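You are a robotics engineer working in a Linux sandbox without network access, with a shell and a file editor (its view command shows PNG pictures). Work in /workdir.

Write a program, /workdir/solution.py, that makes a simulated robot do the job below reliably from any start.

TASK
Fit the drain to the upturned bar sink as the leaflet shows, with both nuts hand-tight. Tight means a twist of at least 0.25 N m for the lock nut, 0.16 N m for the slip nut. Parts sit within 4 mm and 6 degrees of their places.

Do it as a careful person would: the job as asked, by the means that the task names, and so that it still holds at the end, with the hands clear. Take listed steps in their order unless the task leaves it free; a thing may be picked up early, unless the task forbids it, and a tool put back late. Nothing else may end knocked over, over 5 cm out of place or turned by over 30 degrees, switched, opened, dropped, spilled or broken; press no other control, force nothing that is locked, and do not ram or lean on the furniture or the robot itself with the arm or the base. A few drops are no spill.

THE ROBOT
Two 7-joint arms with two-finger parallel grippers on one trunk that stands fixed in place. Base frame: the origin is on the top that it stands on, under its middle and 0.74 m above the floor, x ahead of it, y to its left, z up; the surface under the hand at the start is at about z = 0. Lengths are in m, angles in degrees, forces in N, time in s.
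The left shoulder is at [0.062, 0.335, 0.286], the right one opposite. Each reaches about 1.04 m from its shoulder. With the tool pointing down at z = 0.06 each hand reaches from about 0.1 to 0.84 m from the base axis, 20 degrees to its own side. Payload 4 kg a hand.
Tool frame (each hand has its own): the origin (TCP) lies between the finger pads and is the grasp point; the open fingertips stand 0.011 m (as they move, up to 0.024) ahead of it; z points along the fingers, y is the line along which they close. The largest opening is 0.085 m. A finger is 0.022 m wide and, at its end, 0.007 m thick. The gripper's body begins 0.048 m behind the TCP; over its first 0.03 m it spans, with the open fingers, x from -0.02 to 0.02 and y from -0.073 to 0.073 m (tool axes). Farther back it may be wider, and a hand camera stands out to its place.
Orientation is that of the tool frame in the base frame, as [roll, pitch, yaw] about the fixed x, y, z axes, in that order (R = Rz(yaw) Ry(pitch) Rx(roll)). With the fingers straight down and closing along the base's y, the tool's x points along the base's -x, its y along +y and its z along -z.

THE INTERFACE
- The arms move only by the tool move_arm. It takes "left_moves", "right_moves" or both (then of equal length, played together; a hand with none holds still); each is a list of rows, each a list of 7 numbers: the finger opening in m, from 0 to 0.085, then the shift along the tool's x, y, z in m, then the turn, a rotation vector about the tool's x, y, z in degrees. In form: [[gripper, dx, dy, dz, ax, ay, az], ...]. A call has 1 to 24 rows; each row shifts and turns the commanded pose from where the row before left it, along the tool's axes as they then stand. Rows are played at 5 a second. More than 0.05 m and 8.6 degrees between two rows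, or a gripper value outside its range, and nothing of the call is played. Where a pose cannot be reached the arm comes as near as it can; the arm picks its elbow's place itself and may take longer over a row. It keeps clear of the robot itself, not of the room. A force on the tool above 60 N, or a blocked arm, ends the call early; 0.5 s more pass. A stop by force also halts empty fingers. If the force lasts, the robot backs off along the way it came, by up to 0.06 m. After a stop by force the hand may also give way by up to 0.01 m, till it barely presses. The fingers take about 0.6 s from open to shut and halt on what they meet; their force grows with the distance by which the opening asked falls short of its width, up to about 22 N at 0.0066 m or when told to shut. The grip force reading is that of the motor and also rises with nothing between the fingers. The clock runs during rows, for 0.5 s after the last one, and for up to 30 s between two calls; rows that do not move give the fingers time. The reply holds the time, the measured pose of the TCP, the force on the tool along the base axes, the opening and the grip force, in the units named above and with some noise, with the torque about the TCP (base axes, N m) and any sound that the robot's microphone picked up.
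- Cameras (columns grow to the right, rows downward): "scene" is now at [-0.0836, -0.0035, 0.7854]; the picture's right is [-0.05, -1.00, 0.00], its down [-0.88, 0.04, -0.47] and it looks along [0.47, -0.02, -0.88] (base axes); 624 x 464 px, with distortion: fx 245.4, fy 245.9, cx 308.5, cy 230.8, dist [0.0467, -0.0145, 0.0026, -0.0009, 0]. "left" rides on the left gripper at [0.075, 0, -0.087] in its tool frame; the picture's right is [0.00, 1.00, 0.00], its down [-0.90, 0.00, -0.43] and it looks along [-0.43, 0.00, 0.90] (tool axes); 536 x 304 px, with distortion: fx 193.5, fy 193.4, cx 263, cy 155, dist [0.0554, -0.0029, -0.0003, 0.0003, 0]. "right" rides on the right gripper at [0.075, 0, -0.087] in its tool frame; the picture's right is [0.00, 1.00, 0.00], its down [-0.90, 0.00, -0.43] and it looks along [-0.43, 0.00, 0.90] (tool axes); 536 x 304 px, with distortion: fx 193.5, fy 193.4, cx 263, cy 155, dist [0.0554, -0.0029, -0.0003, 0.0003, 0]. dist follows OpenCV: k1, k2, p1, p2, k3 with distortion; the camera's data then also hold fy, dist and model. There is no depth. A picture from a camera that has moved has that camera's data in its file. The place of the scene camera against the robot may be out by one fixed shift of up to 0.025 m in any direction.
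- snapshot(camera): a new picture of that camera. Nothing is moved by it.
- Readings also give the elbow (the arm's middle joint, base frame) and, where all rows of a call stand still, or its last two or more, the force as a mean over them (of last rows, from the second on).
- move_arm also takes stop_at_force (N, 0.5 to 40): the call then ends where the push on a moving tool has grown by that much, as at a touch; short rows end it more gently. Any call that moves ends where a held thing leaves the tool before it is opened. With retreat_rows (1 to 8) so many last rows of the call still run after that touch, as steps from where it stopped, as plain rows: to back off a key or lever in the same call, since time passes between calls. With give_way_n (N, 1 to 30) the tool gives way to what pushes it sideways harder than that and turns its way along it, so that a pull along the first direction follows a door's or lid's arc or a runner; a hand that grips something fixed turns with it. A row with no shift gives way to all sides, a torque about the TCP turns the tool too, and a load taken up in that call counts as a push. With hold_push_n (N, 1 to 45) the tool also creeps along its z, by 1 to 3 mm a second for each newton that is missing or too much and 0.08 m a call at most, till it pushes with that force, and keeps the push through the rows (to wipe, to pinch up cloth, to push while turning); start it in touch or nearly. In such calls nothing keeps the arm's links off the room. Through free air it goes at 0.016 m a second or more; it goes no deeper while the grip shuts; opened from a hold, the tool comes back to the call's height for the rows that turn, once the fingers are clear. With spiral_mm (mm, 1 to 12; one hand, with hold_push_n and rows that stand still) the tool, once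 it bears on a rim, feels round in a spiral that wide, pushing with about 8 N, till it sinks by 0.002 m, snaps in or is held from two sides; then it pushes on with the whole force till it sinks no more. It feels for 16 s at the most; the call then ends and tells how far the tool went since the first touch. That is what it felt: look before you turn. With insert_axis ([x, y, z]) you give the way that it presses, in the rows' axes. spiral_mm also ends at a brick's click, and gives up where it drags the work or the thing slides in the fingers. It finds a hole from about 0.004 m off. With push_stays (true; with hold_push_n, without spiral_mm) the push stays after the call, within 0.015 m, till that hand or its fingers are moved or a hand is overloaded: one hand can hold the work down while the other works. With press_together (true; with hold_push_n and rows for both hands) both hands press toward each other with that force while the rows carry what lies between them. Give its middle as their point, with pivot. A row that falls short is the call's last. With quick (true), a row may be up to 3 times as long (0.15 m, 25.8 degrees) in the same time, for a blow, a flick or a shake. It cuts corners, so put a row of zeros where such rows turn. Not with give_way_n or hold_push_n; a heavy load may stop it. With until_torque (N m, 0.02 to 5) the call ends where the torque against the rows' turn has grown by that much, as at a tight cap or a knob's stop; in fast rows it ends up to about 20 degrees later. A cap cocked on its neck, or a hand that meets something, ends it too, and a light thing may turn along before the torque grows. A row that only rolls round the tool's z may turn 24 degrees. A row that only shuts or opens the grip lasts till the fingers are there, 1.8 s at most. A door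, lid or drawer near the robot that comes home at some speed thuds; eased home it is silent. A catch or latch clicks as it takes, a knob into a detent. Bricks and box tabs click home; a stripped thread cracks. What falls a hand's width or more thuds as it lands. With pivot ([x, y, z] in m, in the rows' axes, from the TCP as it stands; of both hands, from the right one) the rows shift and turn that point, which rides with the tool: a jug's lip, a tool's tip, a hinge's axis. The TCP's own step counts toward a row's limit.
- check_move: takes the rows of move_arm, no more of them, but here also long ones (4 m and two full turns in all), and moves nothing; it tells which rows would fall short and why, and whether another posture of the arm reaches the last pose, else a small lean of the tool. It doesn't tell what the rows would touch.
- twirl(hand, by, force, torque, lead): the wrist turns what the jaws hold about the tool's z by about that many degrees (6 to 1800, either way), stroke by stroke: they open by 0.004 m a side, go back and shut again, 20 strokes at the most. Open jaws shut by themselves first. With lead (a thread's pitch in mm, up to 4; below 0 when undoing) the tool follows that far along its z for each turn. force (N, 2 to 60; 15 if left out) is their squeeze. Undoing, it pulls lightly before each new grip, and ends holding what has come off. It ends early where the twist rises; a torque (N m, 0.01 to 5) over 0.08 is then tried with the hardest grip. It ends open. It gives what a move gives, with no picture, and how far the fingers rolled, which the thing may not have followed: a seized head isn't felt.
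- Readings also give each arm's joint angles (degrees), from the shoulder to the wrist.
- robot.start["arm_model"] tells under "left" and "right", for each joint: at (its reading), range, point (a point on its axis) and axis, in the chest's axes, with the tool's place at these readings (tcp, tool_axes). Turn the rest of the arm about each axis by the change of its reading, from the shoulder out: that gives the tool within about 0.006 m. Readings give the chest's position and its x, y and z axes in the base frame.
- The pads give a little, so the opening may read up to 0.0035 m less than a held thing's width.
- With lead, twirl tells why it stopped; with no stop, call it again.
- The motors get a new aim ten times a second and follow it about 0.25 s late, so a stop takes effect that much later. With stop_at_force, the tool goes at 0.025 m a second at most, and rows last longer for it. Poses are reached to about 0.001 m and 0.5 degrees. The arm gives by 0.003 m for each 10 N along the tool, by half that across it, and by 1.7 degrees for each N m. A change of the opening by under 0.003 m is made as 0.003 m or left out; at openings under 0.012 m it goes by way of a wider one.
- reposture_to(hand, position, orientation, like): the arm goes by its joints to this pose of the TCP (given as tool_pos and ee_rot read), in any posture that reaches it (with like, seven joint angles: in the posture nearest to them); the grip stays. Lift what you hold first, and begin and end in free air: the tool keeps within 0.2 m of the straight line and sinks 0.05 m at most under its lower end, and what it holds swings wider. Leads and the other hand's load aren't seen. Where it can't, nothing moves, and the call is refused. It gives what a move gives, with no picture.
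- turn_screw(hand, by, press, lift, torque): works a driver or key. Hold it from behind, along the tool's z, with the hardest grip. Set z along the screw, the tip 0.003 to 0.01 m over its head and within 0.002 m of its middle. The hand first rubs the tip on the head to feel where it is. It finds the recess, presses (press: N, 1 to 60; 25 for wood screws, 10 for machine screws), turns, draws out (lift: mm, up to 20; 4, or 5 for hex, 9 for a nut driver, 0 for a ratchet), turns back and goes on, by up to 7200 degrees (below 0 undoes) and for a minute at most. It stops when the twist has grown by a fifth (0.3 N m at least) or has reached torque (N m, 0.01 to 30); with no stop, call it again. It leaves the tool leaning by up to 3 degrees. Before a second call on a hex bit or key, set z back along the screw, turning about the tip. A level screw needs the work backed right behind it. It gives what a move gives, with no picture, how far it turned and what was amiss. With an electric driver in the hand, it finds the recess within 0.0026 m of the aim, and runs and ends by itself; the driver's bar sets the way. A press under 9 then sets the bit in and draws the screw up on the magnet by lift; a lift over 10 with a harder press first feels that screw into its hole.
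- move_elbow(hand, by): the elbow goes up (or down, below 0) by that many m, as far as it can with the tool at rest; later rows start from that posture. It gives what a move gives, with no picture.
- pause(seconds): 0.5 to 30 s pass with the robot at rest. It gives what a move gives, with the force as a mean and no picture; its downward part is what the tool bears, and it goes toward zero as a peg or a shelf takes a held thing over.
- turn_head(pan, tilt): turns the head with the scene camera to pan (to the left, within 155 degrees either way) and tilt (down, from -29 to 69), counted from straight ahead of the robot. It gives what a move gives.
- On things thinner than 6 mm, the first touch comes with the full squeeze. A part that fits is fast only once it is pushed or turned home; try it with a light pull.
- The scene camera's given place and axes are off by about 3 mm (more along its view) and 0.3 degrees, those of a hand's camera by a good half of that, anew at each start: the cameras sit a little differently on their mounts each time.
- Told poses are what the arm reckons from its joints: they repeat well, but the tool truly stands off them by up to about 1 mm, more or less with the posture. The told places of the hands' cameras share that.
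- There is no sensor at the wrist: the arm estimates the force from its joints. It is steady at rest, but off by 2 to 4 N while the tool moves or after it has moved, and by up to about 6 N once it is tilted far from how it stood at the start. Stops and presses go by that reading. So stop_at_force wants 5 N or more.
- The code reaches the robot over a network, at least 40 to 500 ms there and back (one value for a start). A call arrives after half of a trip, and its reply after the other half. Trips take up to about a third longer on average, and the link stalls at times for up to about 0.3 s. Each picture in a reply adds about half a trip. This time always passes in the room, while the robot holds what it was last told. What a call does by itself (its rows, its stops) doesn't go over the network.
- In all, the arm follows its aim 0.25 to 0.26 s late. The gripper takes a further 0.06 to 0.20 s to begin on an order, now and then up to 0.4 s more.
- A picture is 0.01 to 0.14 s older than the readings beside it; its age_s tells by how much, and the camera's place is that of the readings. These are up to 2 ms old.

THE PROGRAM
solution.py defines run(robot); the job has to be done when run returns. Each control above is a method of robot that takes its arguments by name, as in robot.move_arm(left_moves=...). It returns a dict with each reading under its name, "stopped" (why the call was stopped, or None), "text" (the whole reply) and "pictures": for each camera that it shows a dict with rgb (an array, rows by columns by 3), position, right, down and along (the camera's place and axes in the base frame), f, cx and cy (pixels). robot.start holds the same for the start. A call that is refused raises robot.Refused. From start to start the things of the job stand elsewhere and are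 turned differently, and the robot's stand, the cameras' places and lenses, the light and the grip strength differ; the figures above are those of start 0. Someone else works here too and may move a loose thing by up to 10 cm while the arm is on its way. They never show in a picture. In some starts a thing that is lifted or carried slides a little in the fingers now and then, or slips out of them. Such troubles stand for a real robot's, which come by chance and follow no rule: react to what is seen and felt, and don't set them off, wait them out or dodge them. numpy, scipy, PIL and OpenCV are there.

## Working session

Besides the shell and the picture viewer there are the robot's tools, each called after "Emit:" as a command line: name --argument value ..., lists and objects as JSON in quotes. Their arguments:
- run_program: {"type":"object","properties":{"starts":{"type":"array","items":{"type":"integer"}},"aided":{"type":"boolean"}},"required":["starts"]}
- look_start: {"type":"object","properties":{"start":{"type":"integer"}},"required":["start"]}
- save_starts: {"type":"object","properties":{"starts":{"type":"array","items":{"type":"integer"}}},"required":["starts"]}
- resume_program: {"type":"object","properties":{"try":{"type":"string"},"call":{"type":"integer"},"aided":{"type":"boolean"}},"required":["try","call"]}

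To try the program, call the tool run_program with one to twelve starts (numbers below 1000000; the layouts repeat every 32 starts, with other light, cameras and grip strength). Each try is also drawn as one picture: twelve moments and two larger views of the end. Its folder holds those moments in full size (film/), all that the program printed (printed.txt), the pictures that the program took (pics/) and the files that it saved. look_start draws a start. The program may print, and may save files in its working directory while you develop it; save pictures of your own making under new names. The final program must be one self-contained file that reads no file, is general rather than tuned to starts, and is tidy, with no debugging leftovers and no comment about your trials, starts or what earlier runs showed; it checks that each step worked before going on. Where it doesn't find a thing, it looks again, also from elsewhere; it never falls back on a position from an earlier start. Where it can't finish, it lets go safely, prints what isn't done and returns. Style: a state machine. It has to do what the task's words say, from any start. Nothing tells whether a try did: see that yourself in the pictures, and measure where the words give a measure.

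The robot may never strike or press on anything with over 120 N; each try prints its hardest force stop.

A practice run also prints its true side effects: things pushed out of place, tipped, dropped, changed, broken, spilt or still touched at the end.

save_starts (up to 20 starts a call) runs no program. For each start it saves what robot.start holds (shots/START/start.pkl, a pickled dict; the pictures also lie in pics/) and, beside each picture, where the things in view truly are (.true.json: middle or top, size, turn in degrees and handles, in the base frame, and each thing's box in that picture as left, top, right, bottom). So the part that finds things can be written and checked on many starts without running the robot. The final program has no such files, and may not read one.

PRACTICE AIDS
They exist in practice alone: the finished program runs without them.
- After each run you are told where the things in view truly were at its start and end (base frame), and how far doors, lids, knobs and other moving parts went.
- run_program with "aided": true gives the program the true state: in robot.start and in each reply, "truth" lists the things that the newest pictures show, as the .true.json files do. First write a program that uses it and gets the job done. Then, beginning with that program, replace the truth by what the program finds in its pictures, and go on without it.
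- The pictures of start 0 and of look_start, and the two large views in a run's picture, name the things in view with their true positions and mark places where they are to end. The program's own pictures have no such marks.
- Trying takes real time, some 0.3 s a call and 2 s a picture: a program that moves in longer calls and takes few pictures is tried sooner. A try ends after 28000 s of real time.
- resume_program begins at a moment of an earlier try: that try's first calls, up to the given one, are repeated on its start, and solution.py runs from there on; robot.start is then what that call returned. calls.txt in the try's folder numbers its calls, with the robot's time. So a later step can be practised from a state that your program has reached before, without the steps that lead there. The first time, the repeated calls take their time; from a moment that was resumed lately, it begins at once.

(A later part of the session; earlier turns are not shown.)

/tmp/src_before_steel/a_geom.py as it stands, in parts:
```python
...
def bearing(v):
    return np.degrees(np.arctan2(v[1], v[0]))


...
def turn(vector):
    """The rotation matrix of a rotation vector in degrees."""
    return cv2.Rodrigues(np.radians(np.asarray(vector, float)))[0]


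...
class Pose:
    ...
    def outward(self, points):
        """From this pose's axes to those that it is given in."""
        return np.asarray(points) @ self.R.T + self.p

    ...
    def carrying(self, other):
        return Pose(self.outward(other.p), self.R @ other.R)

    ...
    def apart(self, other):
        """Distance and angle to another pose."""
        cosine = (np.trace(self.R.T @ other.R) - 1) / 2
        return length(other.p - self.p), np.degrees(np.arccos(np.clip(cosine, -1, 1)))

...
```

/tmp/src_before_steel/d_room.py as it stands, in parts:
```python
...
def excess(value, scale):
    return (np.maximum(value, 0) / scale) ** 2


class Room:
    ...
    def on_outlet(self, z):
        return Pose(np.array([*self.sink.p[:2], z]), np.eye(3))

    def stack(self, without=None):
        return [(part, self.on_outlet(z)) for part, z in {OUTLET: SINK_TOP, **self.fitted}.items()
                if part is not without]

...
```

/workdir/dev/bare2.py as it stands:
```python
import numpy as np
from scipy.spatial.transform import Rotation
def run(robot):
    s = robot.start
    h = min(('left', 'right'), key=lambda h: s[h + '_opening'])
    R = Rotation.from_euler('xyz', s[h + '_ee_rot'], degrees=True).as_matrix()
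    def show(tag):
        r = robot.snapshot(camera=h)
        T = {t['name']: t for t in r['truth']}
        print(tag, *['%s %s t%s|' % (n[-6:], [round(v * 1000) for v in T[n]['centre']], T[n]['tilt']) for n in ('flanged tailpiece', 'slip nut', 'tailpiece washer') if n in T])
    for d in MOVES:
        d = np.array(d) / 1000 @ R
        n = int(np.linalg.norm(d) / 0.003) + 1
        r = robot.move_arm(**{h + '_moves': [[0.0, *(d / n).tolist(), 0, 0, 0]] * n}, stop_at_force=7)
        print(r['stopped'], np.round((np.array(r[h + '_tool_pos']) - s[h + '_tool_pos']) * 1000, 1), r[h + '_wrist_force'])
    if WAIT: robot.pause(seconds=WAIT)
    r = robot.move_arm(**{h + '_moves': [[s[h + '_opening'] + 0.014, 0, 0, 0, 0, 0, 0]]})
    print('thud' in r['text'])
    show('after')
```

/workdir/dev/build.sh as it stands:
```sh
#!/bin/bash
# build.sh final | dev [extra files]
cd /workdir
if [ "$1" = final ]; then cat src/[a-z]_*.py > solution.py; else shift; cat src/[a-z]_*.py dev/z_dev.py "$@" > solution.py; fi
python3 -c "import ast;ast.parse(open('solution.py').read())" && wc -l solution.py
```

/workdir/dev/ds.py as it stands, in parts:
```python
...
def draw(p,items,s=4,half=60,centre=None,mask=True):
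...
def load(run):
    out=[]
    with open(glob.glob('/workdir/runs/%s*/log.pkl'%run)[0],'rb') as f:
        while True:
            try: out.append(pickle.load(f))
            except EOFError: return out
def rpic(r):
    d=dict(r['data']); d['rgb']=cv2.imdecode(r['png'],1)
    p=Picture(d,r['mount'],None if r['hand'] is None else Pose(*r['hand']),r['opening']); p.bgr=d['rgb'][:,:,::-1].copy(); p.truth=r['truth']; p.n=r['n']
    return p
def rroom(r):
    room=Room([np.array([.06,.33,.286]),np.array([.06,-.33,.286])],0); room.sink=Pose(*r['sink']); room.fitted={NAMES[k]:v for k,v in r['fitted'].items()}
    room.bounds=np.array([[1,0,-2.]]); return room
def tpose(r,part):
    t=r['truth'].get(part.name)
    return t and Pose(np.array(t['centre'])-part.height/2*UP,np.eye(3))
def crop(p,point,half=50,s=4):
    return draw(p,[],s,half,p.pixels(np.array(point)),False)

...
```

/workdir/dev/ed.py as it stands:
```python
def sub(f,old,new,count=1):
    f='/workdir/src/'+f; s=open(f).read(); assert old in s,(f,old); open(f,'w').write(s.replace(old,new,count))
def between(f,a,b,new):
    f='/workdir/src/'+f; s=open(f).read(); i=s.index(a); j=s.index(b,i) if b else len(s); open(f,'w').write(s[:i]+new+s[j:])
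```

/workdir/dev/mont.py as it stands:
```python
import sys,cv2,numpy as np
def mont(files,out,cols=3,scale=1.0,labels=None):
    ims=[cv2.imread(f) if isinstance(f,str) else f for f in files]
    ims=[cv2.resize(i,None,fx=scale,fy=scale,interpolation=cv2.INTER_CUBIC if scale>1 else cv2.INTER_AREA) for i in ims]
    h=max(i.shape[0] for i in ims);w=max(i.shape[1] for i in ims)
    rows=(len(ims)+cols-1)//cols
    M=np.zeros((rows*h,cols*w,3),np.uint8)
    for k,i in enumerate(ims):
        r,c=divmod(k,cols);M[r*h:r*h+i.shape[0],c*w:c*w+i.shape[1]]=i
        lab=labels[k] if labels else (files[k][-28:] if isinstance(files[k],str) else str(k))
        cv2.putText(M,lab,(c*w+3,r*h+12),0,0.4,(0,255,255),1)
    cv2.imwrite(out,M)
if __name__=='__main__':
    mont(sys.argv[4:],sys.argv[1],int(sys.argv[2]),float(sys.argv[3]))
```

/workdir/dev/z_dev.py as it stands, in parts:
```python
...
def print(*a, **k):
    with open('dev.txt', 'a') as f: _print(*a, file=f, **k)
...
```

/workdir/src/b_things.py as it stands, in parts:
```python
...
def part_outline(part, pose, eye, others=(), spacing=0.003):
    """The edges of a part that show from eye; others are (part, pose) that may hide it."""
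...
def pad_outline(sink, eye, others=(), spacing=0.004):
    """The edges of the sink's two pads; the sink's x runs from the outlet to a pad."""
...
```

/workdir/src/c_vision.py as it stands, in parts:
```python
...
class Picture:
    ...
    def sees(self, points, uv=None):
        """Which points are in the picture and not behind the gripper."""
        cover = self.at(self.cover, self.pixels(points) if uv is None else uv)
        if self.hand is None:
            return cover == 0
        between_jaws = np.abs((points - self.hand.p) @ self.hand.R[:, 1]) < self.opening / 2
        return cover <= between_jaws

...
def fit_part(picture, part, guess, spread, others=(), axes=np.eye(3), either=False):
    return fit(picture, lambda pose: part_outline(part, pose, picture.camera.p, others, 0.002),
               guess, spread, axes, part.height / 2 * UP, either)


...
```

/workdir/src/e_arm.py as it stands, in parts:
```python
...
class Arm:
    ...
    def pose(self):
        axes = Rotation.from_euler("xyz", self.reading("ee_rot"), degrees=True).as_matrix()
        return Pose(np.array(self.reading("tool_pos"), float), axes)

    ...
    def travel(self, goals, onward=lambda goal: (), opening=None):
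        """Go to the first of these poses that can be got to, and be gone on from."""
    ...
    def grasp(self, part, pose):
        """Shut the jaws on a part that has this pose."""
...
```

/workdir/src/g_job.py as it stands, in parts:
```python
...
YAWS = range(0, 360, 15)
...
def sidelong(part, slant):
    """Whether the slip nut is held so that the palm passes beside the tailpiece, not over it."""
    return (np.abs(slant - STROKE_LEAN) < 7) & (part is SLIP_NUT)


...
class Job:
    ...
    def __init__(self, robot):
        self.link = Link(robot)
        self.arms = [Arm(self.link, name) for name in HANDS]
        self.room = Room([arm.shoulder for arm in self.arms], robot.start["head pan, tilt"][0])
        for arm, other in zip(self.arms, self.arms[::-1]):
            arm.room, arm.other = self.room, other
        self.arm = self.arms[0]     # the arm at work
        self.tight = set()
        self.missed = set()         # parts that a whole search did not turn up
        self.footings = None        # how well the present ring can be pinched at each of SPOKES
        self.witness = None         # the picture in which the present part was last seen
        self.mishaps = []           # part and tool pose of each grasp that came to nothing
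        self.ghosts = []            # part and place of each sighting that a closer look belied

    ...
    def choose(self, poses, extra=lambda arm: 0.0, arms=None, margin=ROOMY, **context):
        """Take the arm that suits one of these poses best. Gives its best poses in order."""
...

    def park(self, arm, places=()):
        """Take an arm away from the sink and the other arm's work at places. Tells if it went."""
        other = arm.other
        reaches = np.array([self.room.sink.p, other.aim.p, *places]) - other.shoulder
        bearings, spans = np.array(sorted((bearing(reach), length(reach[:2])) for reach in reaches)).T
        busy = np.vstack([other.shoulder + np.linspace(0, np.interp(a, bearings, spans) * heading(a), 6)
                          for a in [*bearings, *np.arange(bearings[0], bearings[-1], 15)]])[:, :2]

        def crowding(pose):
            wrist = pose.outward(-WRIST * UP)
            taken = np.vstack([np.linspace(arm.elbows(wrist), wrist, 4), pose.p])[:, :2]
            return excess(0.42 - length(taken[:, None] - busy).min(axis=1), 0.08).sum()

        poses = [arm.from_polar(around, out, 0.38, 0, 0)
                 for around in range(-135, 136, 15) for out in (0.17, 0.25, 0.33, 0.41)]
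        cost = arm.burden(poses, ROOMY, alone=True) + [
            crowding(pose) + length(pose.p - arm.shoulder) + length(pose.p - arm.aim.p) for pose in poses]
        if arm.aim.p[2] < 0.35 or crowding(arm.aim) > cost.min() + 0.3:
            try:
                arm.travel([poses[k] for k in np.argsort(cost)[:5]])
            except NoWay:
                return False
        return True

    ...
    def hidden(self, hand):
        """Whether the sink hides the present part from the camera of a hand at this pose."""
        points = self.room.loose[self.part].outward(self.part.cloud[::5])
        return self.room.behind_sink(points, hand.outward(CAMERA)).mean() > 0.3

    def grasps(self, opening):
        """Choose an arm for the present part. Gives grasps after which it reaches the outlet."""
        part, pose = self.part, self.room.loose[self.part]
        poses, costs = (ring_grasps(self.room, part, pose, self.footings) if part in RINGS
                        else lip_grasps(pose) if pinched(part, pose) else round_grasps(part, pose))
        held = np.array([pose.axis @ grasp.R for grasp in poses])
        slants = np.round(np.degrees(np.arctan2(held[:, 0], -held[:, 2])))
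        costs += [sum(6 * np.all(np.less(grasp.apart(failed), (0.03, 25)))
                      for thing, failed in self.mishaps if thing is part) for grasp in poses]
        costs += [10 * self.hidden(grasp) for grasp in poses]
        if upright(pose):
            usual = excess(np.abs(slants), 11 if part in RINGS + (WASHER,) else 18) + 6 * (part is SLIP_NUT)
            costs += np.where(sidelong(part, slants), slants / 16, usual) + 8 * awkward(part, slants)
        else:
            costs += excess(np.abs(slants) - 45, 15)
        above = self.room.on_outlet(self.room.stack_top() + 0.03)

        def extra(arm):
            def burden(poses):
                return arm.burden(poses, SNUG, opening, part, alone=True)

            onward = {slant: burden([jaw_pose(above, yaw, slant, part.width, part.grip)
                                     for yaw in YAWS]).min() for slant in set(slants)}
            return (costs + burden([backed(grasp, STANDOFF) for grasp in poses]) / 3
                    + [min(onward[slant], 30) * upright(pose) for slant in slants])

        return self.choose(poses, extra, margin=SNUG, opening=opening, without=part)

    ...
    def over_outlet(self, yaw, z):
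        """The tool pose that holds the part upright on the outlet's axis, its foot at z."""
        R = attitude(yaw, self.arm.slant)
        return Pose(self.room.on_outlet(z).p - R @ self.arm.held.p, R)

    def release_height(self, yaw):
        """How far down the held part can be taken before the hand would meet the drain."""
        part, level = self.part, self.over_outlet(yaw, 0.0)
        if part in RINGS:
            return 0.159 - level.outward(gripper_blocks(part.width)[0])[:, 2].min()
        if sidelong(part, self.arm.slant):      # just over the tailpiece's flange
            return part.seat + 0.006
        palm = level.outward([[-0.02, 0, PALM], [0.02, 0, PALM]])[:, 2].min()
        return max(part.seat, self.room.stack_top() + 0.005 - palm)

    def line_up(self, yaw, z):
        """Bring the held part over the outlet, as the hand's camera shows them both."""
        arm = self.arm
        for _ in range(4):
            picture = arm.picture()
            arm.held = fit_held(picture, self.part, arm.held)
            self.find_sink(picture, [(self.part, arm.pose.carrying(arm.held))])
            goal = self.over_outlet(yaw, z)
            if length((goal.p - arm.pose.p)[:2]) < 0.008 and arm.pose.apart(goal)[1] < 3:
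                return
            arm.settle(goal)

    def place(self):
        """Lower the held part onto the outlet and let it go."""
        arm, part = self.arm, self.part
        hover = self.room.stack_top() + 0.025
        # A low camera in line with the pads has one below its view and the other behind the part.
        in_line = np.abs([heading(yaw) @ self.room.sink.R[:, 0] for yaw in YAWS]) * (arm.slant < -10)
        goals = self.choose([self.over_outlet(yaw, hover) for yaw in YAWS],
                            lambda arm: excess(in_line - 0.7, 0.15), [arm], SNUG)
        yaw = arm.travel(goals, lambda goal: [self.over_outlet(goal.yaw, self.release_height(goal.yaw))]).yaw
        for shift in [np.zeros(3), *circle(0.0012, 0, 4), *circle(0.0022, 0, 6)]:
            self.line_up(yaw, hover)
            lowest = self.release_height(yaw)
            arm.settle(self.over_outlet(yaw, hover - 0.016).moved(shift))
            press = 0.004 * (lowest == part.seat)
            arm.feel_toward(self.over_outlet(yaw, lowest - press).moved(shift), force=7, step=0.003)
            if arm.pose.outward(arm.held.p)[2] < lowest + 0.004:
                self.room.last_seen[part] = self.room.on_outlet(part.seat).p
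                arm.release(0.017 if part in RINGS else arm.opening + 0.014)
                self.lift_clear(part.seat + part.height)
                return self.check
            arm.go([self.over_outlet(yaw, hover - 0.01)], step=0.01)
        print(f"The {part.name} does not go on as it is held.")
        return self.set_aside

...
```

Emit:
resume_program --try "053_start61" --call 310 --aided true

```text
start 61: the program ran to its end; ended at 545 s after 4 calls; force stops 0; side effects: none; picture: runs/074_start61/film.png
truly, at the start (base frame, m): rubber gasket middle [0.313, 0.391, 0.02], turned -119.0 degrees; friction ring middle [0.247, 0.273, 0.019], turned -119.0 degrees; lock shell middle [0.229, -0.286, 0.021], turned -101.0 degrees; tailpiece washer middle [0.43, -0.45, 0.006], turned -74.0 degrees; flanged tailpiece middle [0.401, -0.311, 0.038], turned -8.0 degrees; lock nut middle [0.519, -0.282, 0.005], turned -59.0 degrees; slip nut middle [0.287, -0.42, 0.008], turned 66.0 degrees; bar sink middle [0.36, -0.03, 0.097], turned -90.0 degrees; sink clip carton middle [0.68, -0.51, 0.04], turned -97.0 degrees
truly, at the end (base frame, m): rubber gasket middle [0.359, -0.03, 0.129], turned -130.0 degrees; friction ring middle [0.359, -0.03, 0.131], turned -115.0 degrees; lock shell middle [0.36, -0.03, 0.153], turned -103.0 degrees; tailpiece washer middle [0.36, -0.03, 0.196], turned -43.0 degrees; flanged tailpiece middle [0.36, -0.03, 0.233], turned 77.0 degrees; lock nut middle [0.36, -0.03, 0.178], turned -48.0 degrees; slip nut middle [0.36, -0.03, 0.199], turned 90.0 degrees; bar sink middle [0.36, -0.03, 0.097], turned -90.0 degrees; seal rest middle [0.28, 0.332, 0.009], turned -119.0 degrees
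1 [(-1.3, 0, 25), (0, 0, -25)]
False [-0.7  0.  24.7] [-0.9, 2.3, -0.5]
False [-0.8  0.7 -0.2] [-1.6, -0.2, -0.1]
False
after lpiece [360, -30, 233] t0| ip nut [360, -30, 199] t0| washer [360, -30, 196] t0|
```

Emit:
resume_program --try "053_start61" --call 310 --aided true

```text
start 61: the program ran to its end; ended at 545 s after 4 calls; force stops 0; side effects: none; picture: runs/075_start61/film.png
truly, at the start (base frame, m): rubber gasket middle [0.313, 0.391, 0.02], turned -119.0 degrees; friction ring middle [0.247, 0.273, 0.019], turned -119.0 degrees; lock shell middle [0.229, -0.286, 0.021], turned -101.0 degrees; tailpiece washer middle [0.43, -0.45, 0.006], turned -74.0 degrees; flanged tailpiece middle [0.401, -0.311, 0.038], turned -8.0 degrees; lock nut middle [0.519, -0.282, 0.005], turned -59.0 degrees; slip nut middle [0.287, -0.42, 0.008], turned 66.0 degrees; bar sink middle [0.36, -0.03, 0.097], turned -90.0 degrees; sink clip carton middle [0.68, -0.51, 0.04], turned -97.0 degrees
truly, at the end (base frame, m): rubber gasket middle [0.359, -0.031, 0.129], turned -130.0 degrees; friction ring middle [0.359, -0.03, 0.131], turned -115.0 degrees; lock shell middle [0.36, -0.03, 0.153], turned -103.0 degrees; tailpiece washer middle [0.36, -0.031, 0.196], turned -76.0 degrees; flanged tailpiece middle [0.36, -0.031, 0.233], turned -7.0 degrees; lock nut middle [0.36, -0.03, 0.178], turned -48.0 degrees; slip nut middle [0.36, -0.03, 0.199], turned 84.0 degrees; bar sink middle [0.36, -0.03, 0.097], turned -90.0 degrees; seal rest middle [0.28, 0.332, 0.009], turned -119.0 degrees
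2 [(-3.5, 0.7, 25), (0, 0, -25)]
False [-3.3  0.9 24.7] [0.0, 1.8, -1.7]
False [-3.3  1.6 -0.5] [-1.5, 0.4, 0.1]
False
after lpiece [360, -31, 233] t0| ip nut [360, -30, 199] t0| washer [360, -31, 196] t0|
```

Emit:
resume_program --try "053_start61" --call 310 --aided true

```text
start 61: the program ran to its end; ended at 545 s after 4 calls; force stops 0; side effects: none; picture: runs/076_start61/film.png
truly, at the start (base frame, m): rubber gasket middle [0.313, 0.391, 0.02], turned -119.0 degrees; friction ring middle [0.247, 0.273, 0.019], turned -119.0 degrees; lock shell middle [0.229, -0.286, 0.021], turned -101.0 degrees; tailpiece washer middle [0.43, -0.45, 0.006], turned -74.0 degrees; flanged tailpiece middle [0.401, -0.311, 0.038], turned -8.0 degrees; lock nut middle [0.519, -0.282, 0.005], turned -59.0 degrees; slip nut middle [0.287, -0.42, 0.008], turned 66.0 degrees; bar sink middle [0.36, -0.03, 0.097], turned -90.0 degrees; sink clip carton middle [0.68, -0.51, 0.04], turned -97.0 degrees
truly, at the end (base frame, m): rubber gasket middle [0.359, -0.031, 0.129], turned -130.0 degrees; friction ring middle [0.359, -0.03, 0.131], turned -115.0 degrees; lock shell middle [0.36, -0.03, 0.153], turned -103.0 degrees; tailpiece washer middle [0.36, -0.03, 0.196], turned -67.0 degrees; flanged tailpiece middle [0.361, -0.03, 0.233], turned -9.0 degrees; lock nut middle [0.36, -0.03, 0.178], turned -48.0 degrees; slip nut middle [0.36, -0.03, 0.199], turned 82.0 degrees; bar sink middle [0.36, -0.03, 0.097], turned -90.0 degrees; seal rest middle [0.28, 0.332, 0.009], turned -119.0 degrees
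3 [(-2.6, 2.0, 25), (0, 0, -25)]
False [-2.7  1.9 25. ] [-1.1, 2.3, -0.7]
False [-2.3  2.4  0. ] [-2.0, -0.4, -0.4]
False
after lpiece [361, -30, 233] t0| ip nut [360, -30, 199] t0| washer [360, -30, 196] t0|
```

Emit:
resume_program --try "053_start61" --call 310 --aided true

```text
start 61: the program ran to its end; ended at 545 s after 4 calls; force stops 0; side effects: none; picture: runs/077_start61/film.png
truly, at the start (base frame, m): rubber gasket middle [0.313, 0.391, 0.02], turned -119.0 degrees; friction ring middle [0.247, 0.273, 0.019], turned -119.0 degrees; lock shell middle [0.229, -0.286, 0.021], turned -101.0 degrees; tailpiece washer middle [0.43, -0.45, 0.006], turned -74.0 degrees; flanged tailpiece middle [0.401, -0.311, 0.038], turned -8.0 degrees; lock nut middle [0.519, -0.282, 0.005], turned -59.0 degrees; slip nut middle [0.287, -0.42, 0.008], turned 66.0 degrees; bar sink middle [0.36, -0.03, 0.097], turned -90.0 degrees; sink clip carton middle [0.68, -0.51, 0.04], turned -97.0 degrees
truly, at the end (base frame, m): rubber gasket middle [0.359, -0.031, 0.129], turned -130.0 degrees; friction ring middle [0.359, -0.03, 0.131], turned -115.0 degrees; lock shell middle [0.36, -0.03, 0.153], turned -103.0 degrees; tailpiece washer middle [0.36, -0.03, 0.196], turned -74.0 degrees; flanged tailpiece middle [0.36, -0.031, 0.233], turned -5.0 degrees; lock nut middle [0.36, -0.03, 0.178], turned -48.0 degrees; slip nut middle [0.36, -0.03, 0.199], turned 81.0 degrees; bar sink middle [0.36, -0.03, 0.097], turned -90.0 degrees; seal rest middle [0.28, 0.332, 0.009], turned -119.0 degrees
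4 [(-2.6, -1.0, 25), (0, 0, -25)]
False [-3.7 -0.6 24.9] [-0.8, 0.2, -0.4]
False [-3.  -0.6 -0.8] [-1.5, 0.5, -0.1]
False
after lpiece [360, -31, 233] t0| ip nut [360, -30, 199] t0| washer [360, -30, 196] t0|
```

Emit:
resume_program --try "053_start61" --call 310 --aided true

```text
start 61: the program ran to its end; ended at 545 s after 4 calls; force stops 0; side effects: none; picture: runs/078_start61/film.png
truly, at the start (base frame, m): rubber gasket middle [0.313, 0.391, 0.02], turned -119.0 degrees; friction ring middle [0.247, 0.273, 0.019], turned -119.0 degrees; lock shell middle [0.229, -0.286, 0.021], turned -101.0 degrees; tailpiece washer middle [0.43, -0.45, 0.006], turned -74.0 degrees; flanged tailpiece middle [0.401, -0.311, 0.038], turned -8.0 degrees; lock nut middle [0.519, -0.282, 0.005], turned -59.0 degrees; slip nut middle [0.287, -0.42, 0.008], turned 66.0 degrees; bar sink middle [0.36, -0.03, 0.097], turned -90.0 degrees; sink clip carton middle [0.68, -0.51, 0.04], turned -97.0 degrees
truly, at the end (base frame, m): rubber gasket middle [0.359, -0.031, 0.129], turned -130.0 degrees; friction ring middle [0.359, -0.03, 0.131], turned -115.0 degrees; lock shell middle [0.36, -0.03, 0.153], turned -103.0 degrees; tailpiece washer middle [0.308, -0.083, 0.135], turned -26.0 degrees; flanged tailpiece middle [0.237, -0.128, 0.126], turned -137.0 degrees; lock nut middle [0.36, -0.03, 0.178], turned -48.0 degrees; slip nut middle [0.257, -0.119, 0.149], turned 169.0 degrees; bar sink middle [0.36, -0.03, 0.097], turned -90.0 degrees; seal rest middle [0.28, 0.332, 0.009], turned -119.0 degrees
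5 [(0, -1, 25), (0, 0, -25)]
False [-0.3 -1.1 25.3] [-0.6, 2.1, -1.2]
False [ 0.2 -0.4  0.4] [-1.3, 0.7, -0.2]
False
after lpiece [251, -124, 142] t111| ip nut [276, -108, 154] t124| washer [308, -82, 139] t6|
```

```bash
cd /workdir && echo 0 > dev/counter && (cat <<'EOF'
K = int(open('/workdir/dev/counter').read()); open('/workdir/dev/counter', 'w').write(str(K + 1))
OFF = [(0, -1), (-1.3, 0), (0.6, 0), (-0.5, -1.5), (-5, 1.5), (-2.6, 3)][K % 6]
WAIT, MOVES = 0, [(*OFF, 25), (0, 0, -36)]
print(K, MOVES)
EOF
cat dev/bare2.py) | sed 's/print(r\[.stopped.\],/print(bool(r["stopped"]),/' > solution.py
```

```text
(no output)
```

Emit:
resume_program --try "053_start61" --call 310 --aided true

```text
start 61: the program ran to its end; ended at 546 s after 4 calls; force stops 0; side effects: none; picture: runs/079_start61/film.png
truly, at the start (base frame, m): rubber gasket middle [0.313, 0.391, 0.02], turned -119.0 degrees; friction ring middle [0.247, 0.273, 0.019], turned -119.0 degrees; lock shell middle [0.229, -0.286, 0.021], turned -101.0 degrees; tailpiece washer middle [0.43, -0.45, 0.006], turned -74.0 degrees; flanged tailpiece middle [0.401, -0.311, 0.038], turned -8.0 degrees; lock nut middle [0.519, -0.282, 0.005], turned -59.0 degrees; slip nut middle [0.287, -0.42, 0.008], turned 66.0 degrees; bar sink middle [0.36, -0.03, 0.097], turned -90.0 degrees; sink clip carton middle [0.68, -0.51, 0.04], turned -97.0 degrees
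truly, at the end (base frame, m): rubber gasket middle [0.36, -0.031, 0.129], turned -130.0 degrees; friction ring middle [0.359, -0.031, 0.131], turned -115.0 degrees; lock shell middle [0.361, -0.031, 0.153], turned -103.0 degrees; tailpiece washer middle [0.361, -0.031, 0.196], turned -75.0 degrees; flanged tailpiece middle [0.361, -0.031, 0.233], turned -8.0 degrees; lock nut middle [0.361, -0.031, 0.178], turned -48.0 degrees; slip nut middle [0.361, -0.031, 0.199], turned 83.0 degrees; bar sink middle [0.361, -0.031, 0.097], turned -90.0 degrees; seal rest middle [0.28, 0.332, 0.009], turned -119.0 degrees
0 [(0, -1, 25), (0, 0, -36)]
False [-0.3 -1.1 25.3] [-0.6, 2.1, -1.2]
True [-1.3 -0.5 -7.9] [-2.5, 1.8, 1.7]
False
after lpiece [361, -31, 233] t0| ip nut [361, -31, 199] t0| washer [361, -31, 196] t0|
```

Emit:
resume_program --try "053_start61" --call 310 --aided true

```text
start 61: the program ran to its end; ended at 546 s after 4 calls; force stops 0; side effects: none; picture: runs/080_start61/film.png
truly, at the start (base frame, m): rubber gasket middle [0.313, 0.391, 0.02], turned -119.0 degrees; friction ring middle [0.247, 0.273, 0.019], turned -119.0 degrees; lock shell middle [0.229, -0.286, 0.021], turned -101.0 degrees; tailpiece washer middle [0.43, -0.45, 0.006], turned -74.0 degrees; flanged tailpiece middle [0.401, -0.311, 0.038], turned -8.0 degrees; lock nut middle [0.519, -0.282, 0.005], turned -59.0 degrees; slip nut middle [0.287, -0.42, 0.008], turned 66.0 degrees; bar sink middle [0.36, -0.03, 0.097], turned -90.0 degrees; sink clip carton middle [0.68, -0.51, 0.04], turned -97.0 degrees
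truly, at the end (base frame, m): rubber gasket middle [0.359, -0.031, 0.129], turned -130.0 degrees; friction ring middle [0.359, -0.031, 0.131], turned -115.0 degrees; lock shell middle [0.36, -0.031, 0.153], turned -103.0 degrees; tailpiece washer middle [0.36, -0.03, 0.196], turned -76.0 degrees; flanged tailpiece middle [0.36, -0.03, 0.233], turned -8.0 degrees; lock nut middle [0.36, -0.031, 0.178], turned -48.0 degrees; slip nut middle [0.36, -0.031, 0.199], turned 85.0 degrees; bar sink middle [0.36, -0.031, 0.097], turned -90.0 degrees; seal rest middle [0.28, 0.332, 0.009], turned -119.0 degrees
1 [(-1.3, 0, 25), (0, 0, -36)]
False [-0.7  0.  24.7] [-0.9, 2.3, -0.5]
True [-1.5  0.  -6.8] [-0.4, 0.0, -1.9]
False
after lpiece [360, -30, 233] t0| ip nut [360, -31, 199] t0| washer [360, -30, 196] t0|
```

Emit:
resume_program --try "053_start61" --call 310 --aided true

```text
start 61: the program ran to its end; ended at 546 s after 4 calls; force stops 0; side effects: none; picture: runs/081_start61/film.png
truly, at the start (base frame, m): rubber gasket middle [0.313, 0.391, 0.02], turned -119.0 degrees; friction ring middle [0.247, 0.273, 0.019], turned -119.0 degrees; lock shell middle [0.229, -0.286, 0.021], turned -101.0 degrees; tailpiece washer middle [0.43, -0.45, 0.006], turned -74.0 degrees; flanged tailpiece middle [0.401, -0.311, 0.038], turned -8.0 degrees; lock nut middle [0.519, -0.282, 0.005], turned -59.0 degrees; slip nut middle [0.287, -0.42, 0.008], turned 66.0 degrees; bar sink middle [0.36, -0.03, 0.097], turned -90.0 degrees; sink clip carton middle [0.68, -0.51, 0.04], turned -97.0 degrees
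truly, at the end (base frame, m): rubber gasket middle [0.36, -0.031, 0.129], turned -130.0 degrees; friction ring middle [0.36, -0.031, 0.131], turned -115.0 degrees; lock shell middle [0.361, -0.031, 0.153], turned -103.0 degrees; tailpiece washer middle [0.361, -0.031, 0.196], turned -76.0 degrees; flanged tailpiece middle [0.362, -0.031, 0.233], turned -8.0 degrees; lock nut middle [0.361, -0.031, 0.178], turned -48.0 degrees; slip nut middle [0.361, -0.031, 0.199], turned 82.0 degrees; bar sink middle [0.361, -0.031, 0.097], turned -90.0 degrees; seal rest middle [0.28, 0.332, 0.009], turned -119.0 degrees
2 [(0.6, 0, 25), (0, 0, -36)]
False [ 0.9  0.  24.6] [-1.7, 2.2, -0.5]
True [-1.   0.  -7.8] [-4.3, 0.1, 1.1]
False
after lpiece [362, -31, 233] t0| ip nut [361, -31, 199] t0| washer [361, -31, 196] t0|
```

Emit:
resume_program --try "053_start61" --call 310 --aided true

```text
start 61: the program ran to its end; ended at 546 s after 4 calls; force stops 0; side effects: none; picture: runs/082_start61/film.png
truly, at the start (base frame, m): rubber gasket middle [0.313, 0.391, 0.02], turned -119.0 degrees; friction ring middle [0.247, 0.273, 0.019], turned -119.0 degrees; lock shell middle [0.229, -0.286, 0.021], turned -101.0 degrees; tailpiece washer middle [0.43, -0.45, 0.006], turned -74.0 degrees; flanged tailpiece middle [0.401, -0.311, 0.038], turned -8.0 degrees; lock nut middle [0.519, -0.282, 0.005], turned -59.0 degrees; slip nut middle [0.287, -0.42, 0.008], turned 66.0 degrees; bar sink middle [0.36, -0.03, 0.097], turned -90.0 degrees; sink clip carton middle [0.68, -0.51, 0.04], turned -97.0 degrees
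truly, at the end (base frame, m): rubber gasket middle [0.36, -0.031, 0.129], turned -130.0 degrees; friction ring middle [0.359, -0.031, 0.131], turned -115.0 degrees; lock shell middle [0.361, -0.031, 0.153], turned -103.0 degrees; tailpiece washer middle [0.361, -0.031, 0.196], turned -75.0 degrees; flanged tailpiece middle [0.361, -0.031, 0.233], turned -8.0 degrees; lock nut middle [0.361, -0.031, 0.178], turned -48.0 degrees; slip nut middle [0.361, -0.031, 0.199], turned 83.0 degrees; bar sink middle [0.361, -0.031, 0.097], turned -90.0 degrees; seal rest middle [0.28, 0.332, 0.009], turned -119.0 degrees
3 [(-0.5, -1.5, 25), (0, 0, -36)]
False [-0.3 -0.9 24.9] [-0.6, 2.5, -0.6]
True [-1.4 -0.5 -7.9] [-2.2, -0.5, 0.9]
False
after lpiece [361, -31, 233] t0| ip nut [361, -31, 199] t0| washer [361, -31, 196] t0|
```

Emit:
resume_program --try "053_start61" --call 310 --aided true

```text
start 61: the program ran to its end; ended at 546 s after 4 calls; force stops 0; side effects: none; picture: runs/083_start61/film.png
truly, at the start (base frame, m): rubber gasket middle [0.313, 0.391, 0.02], turned -119.0 degrees; friction ring middle [0.247, 0.273, 0.019], turned -119.0 degrees; lock shell middle [0.229, -0.286, 0.021], turned -101.0 degrees; tailpiece washer middle [0.43, -0.45, 0.006], turned -74.0 degrees; flanged tailpiece middle [0.401, -0.311, 0.038], turned -8.0 degrees; lock nut middle [0.519, -0.282, 0.005], turned -59.0 degrees; slip nut middle [0.287, -0.42, 0.008], turned 66.0 degrees; bar sink middle [0.36, -0.03, 0.097], turned -90.0 degrees; sink clip carton middle [0.68, -0.51, 0.04], turned -97.0 degrees
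truly, at the end (base frame, m): rubber gasket middle [0.357, -0.03, 0.129], turned -130.0 degrees; friction ring middle [0.357, -0.03, 0.131], turned -115.0 degrees; lock shell middle [0.358, -0.03, 0.153], turned -103.0 degrees; tailpiece washer middle [0.357, -0.029, 0.196], turned -75.0 degrees; flanged tailpiece middle [0.357, -0.03, 0.233], turned -8.0 degrees; lock nut middle [0.358, -0.03, 0.178], turned -48.0 degrees; slip nut middle [0.358, -0.03, 0.199], turned 82.0 degrees; bar sink middle [0.358, -0.03, 0.097], turned -90.0 degrees; seal rest middle [0.28, 0.332, 0.009], turned -119.0 degrees
4 [(-5, 1.5, 25), (0, 0, -36)]
False [-5.7  0.9 24.8] [-0.1, 1.9, -1.5]
True [-3.8  1.2 -8. ] [1.4, 0.4, 0.9]
False
after lpiece [357, -30, 233] t0| ip nut [358, -30, 199] t0| washer [357, -29, 196] t0|
```

Emit:
resume_program --try "053_start61" --call 310 --aided true

```text
start 61: the program ran to its end; ended at 546 s after 4 calls; force stops 0; side effects: none; picture: runs/084_start61/film.png
truly, at the start (base frame, m): rubber gasket middle [0.313, 0.391, 0.02], turned -119.0 degrees; friction ring middle [0.247, 0.273, 0.019], turned -119.0 degrees; lock shell middle [0.229, -0.286, 0.021], turned -101.0 degrees; tailpiece washer middle [0.43, -0.45, 0.006], turned -74.0 degrees; flanged tailpiece middle [0.401, -0.311, 0.038], turned -8.0 degrees; lock nut middle [0.519, -0.282, 0.005], turned -59.0 degrees; slip nut middle [0.287, -0.42, 0.008], turned 66.0 degrees; bar sink middle [0.36, -0.03, 0.097], turned -90.0 degrees; sink clip carton middle [0.68, -0.51, 0.04], turned -97.0 degrees
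truly, at the end (base frame, m): rubber gasket middle [0.359, -0.03, 0.129], turned -130.0 degrees; friction ring middle [0.359, -0.029, 0.131], turned -115.0 degrees; lock shell middle [0.36, -0.029, 0.153], turned -103.0 degrees; tailpiece washer middle [0.359, -0.029, 0.196], turned -75.0 degrees; flanged tailpiece middle [0.359, -0.029, 0.233], turned -8.0 degrees; lock nut middle [0.36, -0.029, 0.178], turned -48.0 degrees; slip nut middle [0.36, -0.029, 0.199], turned 83.0 degrees; bar sink middle [0.36, -0.029, 0.097], turned -90.0 degrees; seal rest middle [0.28, 0.332, 0.009], turned -119.0 degrees
5 [(-2.6, 3, 25), (0, 0, -36)]
False [-2.9  3.2 24.9] [-0.4, 0.9, -1.1]
True [-1.9  2.4 -7.7] [-0.3, 1.1, 1.8]
False
after lpiece [359, -29, 233] t0| ip nut [360, -29, 199] t0| washer [359, -29, 196] t0|
```

```bash
cd /workdir/dev && cat > t.py <<'EOF'
from ds import *
for run,n in (('053_start53',327),('053_start61',306)):
    r=[r for r in load(run) if r['n']==n][0]
    p=rpic(r); room=rroom(r); held=p.hand.carrying(Pose(*r['held']))
    out=[]
    for a in range(0,91,10):
        s=Pose(room.sink.p,turn((p.hand.yaw+a)*UP))
        o=pad_outline(s,p.camera.p,room.stack()+[(SLIP_NUT,held)])
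        out.append('%d:%.2f'%(a,p.sees(s.outward(o.points)).mean()))
    print(run,*out)
EOF
python t.py; cat ed.py
```

```text
053_start53 0:0.67 10:0.68 20:0.67 30:0.63 40:0.54 50:0.44 60:0.33 70:0.28 80:0.25 90:0.41
053_start61 0:0.67 10:0.67 20:0.71 30:0.66 40:0.59 50:0.47 60:0.35 70:0.33 80:0.38 90:0.39
def sub(f,old,new,count=1):
    f='/workdir/src/'+f; s=open(f).read(); assert old in s,(f,old); open(f,'w').write(s.replace(old,new,count))
def between(f,a,b,new):
    f='/workdir/src/'+f; s=open(f).read(); i=s.index(a); j=s.index(b,i) if b else len(s); open(f,'w').write(s[:i]+new+s[j:])
```

```bash
cd /workdir/dev && cat > e.py <<'EOF'
from ed import *
sub('g_job.py','''        if sidelong(part, self.arm.slant):      # just over the tailpiece's flange
            return part.seat + 0.006
''','''        if sidelong(part, self.arm.slant):
            return part.seat
''')
between('g_job.py','''        # A low camera in line with the pads''','''        for shift in [np.zeros(3)''','''        poses = [self.over_outlet(yaw, hover) for yaw in YAWS]
        goals = self.choose(poses, lambda arm: self.blindness() + self.wariness(poses), [arm], SNUG)
        yaw = arm.travel(goals, lambda goal: [self.over_outlet(goal.yaw, self.release_height(goal.yaw))]).yaw
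        self.mishaps.append((part, arm.aim))
''')
sub('g_job.py','''    def line_up(self, yaw, z):''','''    def blindness(self):
        """For each of YAWS, a cost if the hand's camera would see little of the sink's pads.

        A low camera in line with them has the part in the way, a high one across them the fingers."""
        slant, pads = self.arm.slant, bearing(self.room.sink.R[:, 0])
        worst = np.cos(np.radians(np.array(YAWS) - pads + 90 * (slant > 0)))
        return excess(np.abs(worst) - 0.7, 0.08) * (not -10 < slant < 25)

    def line_up(self, yaw, z):''')
sub('g_job.py','''        costs += [sum(6 * np.all(np.less(grasp.apart(failed), (0.03, 25)))
                      for thing, failed in self.mishaps if thing is part) for grasp in poses]
        costs += [10 * self.hidden(grasp) for grasp in poses]
''','''        costs += self.wariness(poses) + [10 * self.hidden(grasp) for grasp in poses]
''')
sub('g_job.py','''    def park(self, arm, places=()):''','''    def wariness(self, poses):
        """A cost for tool poses that are like those at which the present part was tried before."""
        return np.array([sum(6 * np.all(np.less(pose.apart(tried), (0.03, 25)))
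                             for part, tried in self.attempts if part is self.part) for pose in poses])

    def park(self, arm, places=()):''')
s=open('/workdir/src/g_job.py').read().replace('self.mishaps = []           # part and tool pose of each grasp that came to nothing','self.attempts = []          # part and tool pose of each failed grasp and of each placing').replace('mishaps','attempts')
open('/workdir/src/g_job.py','w').write(s)
EOF
python e.py; cd ..; awk 'length>110' src/*; grep -n "attempts" src/g_job.py; dev/build.sh dev; cat dev/ev.sh dev/show.sh
```

```text
98:        self.attempts = []          # part and tool pose of each failed grasp and of each placing
144:                             for part, tried in self.attempts if part is self.part) for pose in poses])
373:        self.attempts.append((part, backed(goals[0], -STANDOFF)))
375:        self.attempts[-1] = (part, backed(goal, -STANDOFF))
382:            self.attempts.pop()
390:        self.attempts.pop()
482:        self.attempts.append((part, arm.aim))
2150 solution.py
#!/bin/bash
# ev.sh run : the notable events of a run
for d in /workdir/runs/$1*; do echo "--- $(basename $d)"; f=$d/dev.txt; [ -f $f ] || f=$d/printed.txt
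sed -e "s/'stops so far[^']*', //" $f | grep -E "Setback|not in its|nowhere|does not|DROP|NEAR|Traceback|Error|limit|blocked|heard|fell short|feel_toward True left \[[^]]*, -?[0-9]{2,}\.[0-9]\]|Not done|== (set_aside|press_ring)" | grep -v "heard: thud', 'stopped" | cut -c1-${W:-140} | head -${N:-30}; done
#!/bin/bash
# show.sh run [from-line-pattern]
grep -v -E "\['stops so far[^']*'\]" /workdir/runs/$1*/dev.txt | sed -e "s/'stops so far[^']*', //" | awk '/>> check/{c++; if(c>2) next} !/>> check/{c=0} {print}' | cut -c1-${W:-170}
```

```bash
cd /workdir && grep -n "lock shell" runs/053_start60/dev.txt | cut -c1-170 | head -40
```

```text
67:== find [lock shell] call 121 t=200
69:    127 best_match lock shell e3 0.92 at [233.3, -371.5, 0.0] tilt 0 err [0.3, 0.5, 0.0] (true tilt 0)
70:== fetch [lock shell] call 127 t=208
71:== pick [lock shell] call 127 t=208
77:    148 best_match lock shell W e3 0.00 ([0.286, -0.315, 0.021], 0)
78:== find [lock shell] call 149 t=272
80:    153 best_match lock shell e3 0.80 at [287.3, -317.7, -0.0] tilt 0 err [1.3, -2.7, -0.0] (true tilt 0)
81:== fetch [lock shell] call 153 t=275
82:== pick [lock shell] call 153 t=275
87:    161 best_match lock shell W e3 0.39 at [289.6, -319.2, -0.0] tilt 0 err [3.6, -4.2, -0.0] (true tilt 0)
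89:== place [lock shell] call 164 t=305
94:== check [lock shell] call 175 t=324
97:    179 fit_seated lock shell None true [0.36, -0.03, 0.153] [0.132, 0.174] tilt 0 yaw -75.0
98:    179 best_match lock shell e3 0.55 at [370.8, 38.3, 155.7] tilt 33 err [11.9, 79.8, 20.3] (true tilt 0)
99:The lock shell is not in its place.
100:== find [lock shell] call 179 t=327
103:    183 best_match lock shell e3 0.50 at [358.0, -43.0, 154.7] tilt 8 err [0.9, -12.1, 22.5] (true tilt 0)
105:    189 best_match lock shell e1 0.28 at [624.8, 440.4, -0.0] tilt 0 err [264.8, 470.4, -132.0] (true tilt 0)
106:    191 best_match lock shell e3 0.59 at [49.0, 317.8, 48.8] tilt 130 err [-324.2, 338.6, -117.6] (true tilt 0)
108:    196 best_match lock shell e3 0.47 at [243.1, 246.0, 59.8] tilt 50 err [-124.6, 262.0, -79.7] (true tilt 0)
109:    198 best_match lock shell e3 0.60 at [54.1, -338.1, 46.1] tilt 121 err [-321.3, -298.8, -117.8] (true tilt 0)
111:    203 best_match lock shell e3 0.72 at [59.3, -341.1, 48.4] tilt 119 err [-301.2, -329.5, -114.7] (true tilt 0)
113:    207 best_match lock shell W e3 0.24 at [58.6, -324.4, 25.7] tilt 8 err [-299.5, -296.7, -106.5] (true tilt 0)
115:    213 best_match lock shell e3 0.60 at [170.4, -544.8, 46.8] tilt 122 err [-177.1, -502.1, -117.3] (true tilt 0)
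117:    217 best_match lock shell e3 0.56 at [80.3, -362.8, 46.7] tilt 116 err [-271.4, -349.7, -115.4] (true tilt 0)
120:    223 best_match lock shell e3 0.62 at [366.4, -34.8, 147.0] tilt 0 err [6.4, -4.8, 15.0] (true tilt 0)
122:    228 best_match lock shell W e3 0.00 ([0.36, -0.03, 0.153], 0)
125:    235 best_match lock shell e3 0.45 at [340.2, 293.8, 49.4] tilt 128 err [-26.3, 308.7, -116.6] (true tilt 0)
127:    241 best_match lock shell e3 0.50 at [425.8, 67.7, 168.8] tilt 52 err [79.5, 88.6, 28.8] (true tilt 0)
129:    246 best_match lock shell e3 0.41 at [302.8, -99.8, 142.7] tilt 17 err [-57.0, -76.1, 9.8] (true tilt 0)
131:    250 best_match lock shell e3 0.45 at [420.6, -100.6, 141.6] tilt 16 err [61.3, -76.4, 8.8] (true tilt 0)
134:    259 best_match lock shell e3 0.33 at [-95.3, -70.4, 67.2] tilt 68 err [-443.7, -56.1, -78.0] (true tilt 0)
136:    264 best_match lock shell e3 0.34 at [765.3, -71.4, 66.1] tilt 65 err [424.3, -40.3, -78.1] (true tilt 0)
138:    269 best_match lock shell e3 0.31 at [244.9, 252.8, 69.5] tilt 76 err [-125.8, 300.1, -78.5] (true tilt 0)
140:    275 best_match lock shell e3 0.36 at [765.9, 56.1, 66.9] tilt 67 err [425.3, 86.2, -78.0] (true tilt 0)
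143:    287 best_match lock shell e3 0.54 at [-13.1, -164.4, 52.1] tilt 40 err [-386.6, -134.5, -84.8] (true tilt 0)
145:    292 best_match lock shell e3 0.53 at [472.4, -308.4, 46.8] tilt 122 err [130.1, -280.5, -117.4] (true tilt 0)
147:    298 best_match lock shell e3 0.58 at [97.8, 314.6, 48.7] tilt 130 err [-248.5, 353.1, -117.7] (true tilt 0)
149:    302 best_match lock shell e3 0.51 at [364.2, 375.6, 61.9] tilt 56 err [3.3, 423.0, -79.3] (true tilt 0)
152:    314 best_match lock shell e3 0.33 at [376.6, -280.4, 49.7] tilt 134 err [22.4, -264.3, -118.0] (true tilt 0)
```

```bash
cd /workdir && sed -n 78,98p runs/053_start60/dev.txt | cut -c1-170; grep -n "fit_seated lock shell" runs/053_start60/dev.txt | cut -c1-120; cd dev && cat > t.py <<'EOF'
from ds import *
L=load('053_start60')
ims=[]
for r in L:
    if r['n'] in (161,179,223) or (r['state']=='check' and r['part'] in('lock shell','lock nut') and r['n']>300 and len(ims)<4):
        p=rpic(r); room=rroom(r)
        seat=room.on_outlet(SHELL.seat) if r['n']!=161 else tpose(r,SHELL)
        m,pose=fit_part(p,SHELL,seat,(4e-4,4e-4,0.001,0,0,0),room.stack(without=SHELL),either=True)
        print(r['n'],r['state'],m,p.colour[...,2].max(),np.median(p.bgr[p.table],axis=0))
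        o=part_outline(SHELL,pose,p.camera.p,room.stack(without=SHELL),0.004)
        ims.append(np.vstack([draw(p,[(o,pose)],3,60),crop(p,pose.outward(0.02*UP),60,3)]))
cv2.imwrite('m.png',np.hstack(ims))
EOF
python t.py
```

```text
== find [lock shell] call 149 t=272
    152 left travel [ 0.228 -0.345  0.179] yaw -75 lean 25 q [68, 43, -15, 74, 18, 40, -13]
    153 best_match lock shell e3 0.80 at [287.3, -317.7, -0.0] tilt 0 err [1.3, -2.7, -0.0] (true tilt 0)
== fetch [lock shell] call 153 t=275
== pick [lock shell] call 153 t=275
    156 left travel [ 0.284 -0.305  0.128] yaw -75 lean 8 q [63, 54, -17, 56, 15, 63, -3]
    157 again 0.81 at [288.1, -315.8, -0.0] tilt 0 err [2.1, -0.8, -0.0] (true tilt 0)
    159 left feel_toward False left [0.6, 0.1, 0.1] F [-0.3, -0.6, 1.6]
    161 again 0.41 at [288.0, -315.7, -0.0] tilt 0 err [2.0, -0.7, -0.0] (true tilt 0)
    161 best_match lock shell W e3 0.39 at [289.6, -319.2, -0.0] tilt 0 err [3.6, -4.2, -0.0] (true tilt 0)
    162 left grasp opening 0.0581 force 26.5 held [-4.8, 0.0, 54.3] slant 8
== place [lock shell] call 164 t=305
    169 left travel [ 0.36  -0.027  0.272] yaw -75 lean 8 q [42, 19, -7, 91, -2, 63, 27]
    170 fit_held SLIDE [-2.5, -1.6, 6.8] 0.2  at [362.5, -27.6, 210.7] tilt 0 err [1.5, 0.5, -7.3] (true tilt 0)
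    170 locate_sink True [361.3, -28.7] yaw 89.8 err [1.3, 1.3]
    173 left feel_toward False left [-0.2, 0.3, -0.9] F [0.5, -2.9, 0.9] foot 0.1289
== check [lock shell] call 175 t=324
    178 left travel [ 0.372 -0.07   0.237] yaw -75 lean -12 q [52, 39, -4, 65, 7, 88, 18]
    179 locate_sink False [361.3, -28.7] yaw 89.8
    179 fit_seated lock shell None true [0.36, -0.03, 0.153] [0.132, 0.174] tilt 0 yaw -75.0
    179 best_match lock shell e3 0.55 at [370.8, 38.3, 155.7] tilt 33 err [11.9, 79.8, 20.3] (true tilt 0)
97:    179 fit_seated lock shell None true [0.36, -0.03, 0.153] [0.132, 0.174] tilt 0 yaw -75.0
196:    432 fit_seated lock shell [0.0, 0.0, 0.0] tilt 0 true [0.36, -0.03, 0.153] [0.132, 0.174] tilt 0 yaw -75.0
161 pick 0.5058135195462125 1.979776 [ 89. 113. 137.]
179 check 0.48560237980794996 2.0938637 [ 87. 111. 136.]
223 find 0.8546772720544611 2.1609128 [ 86. 109. 132.]
432 check 0.7625539139279137 1.9941053 [ 95. 119. 142.]
```

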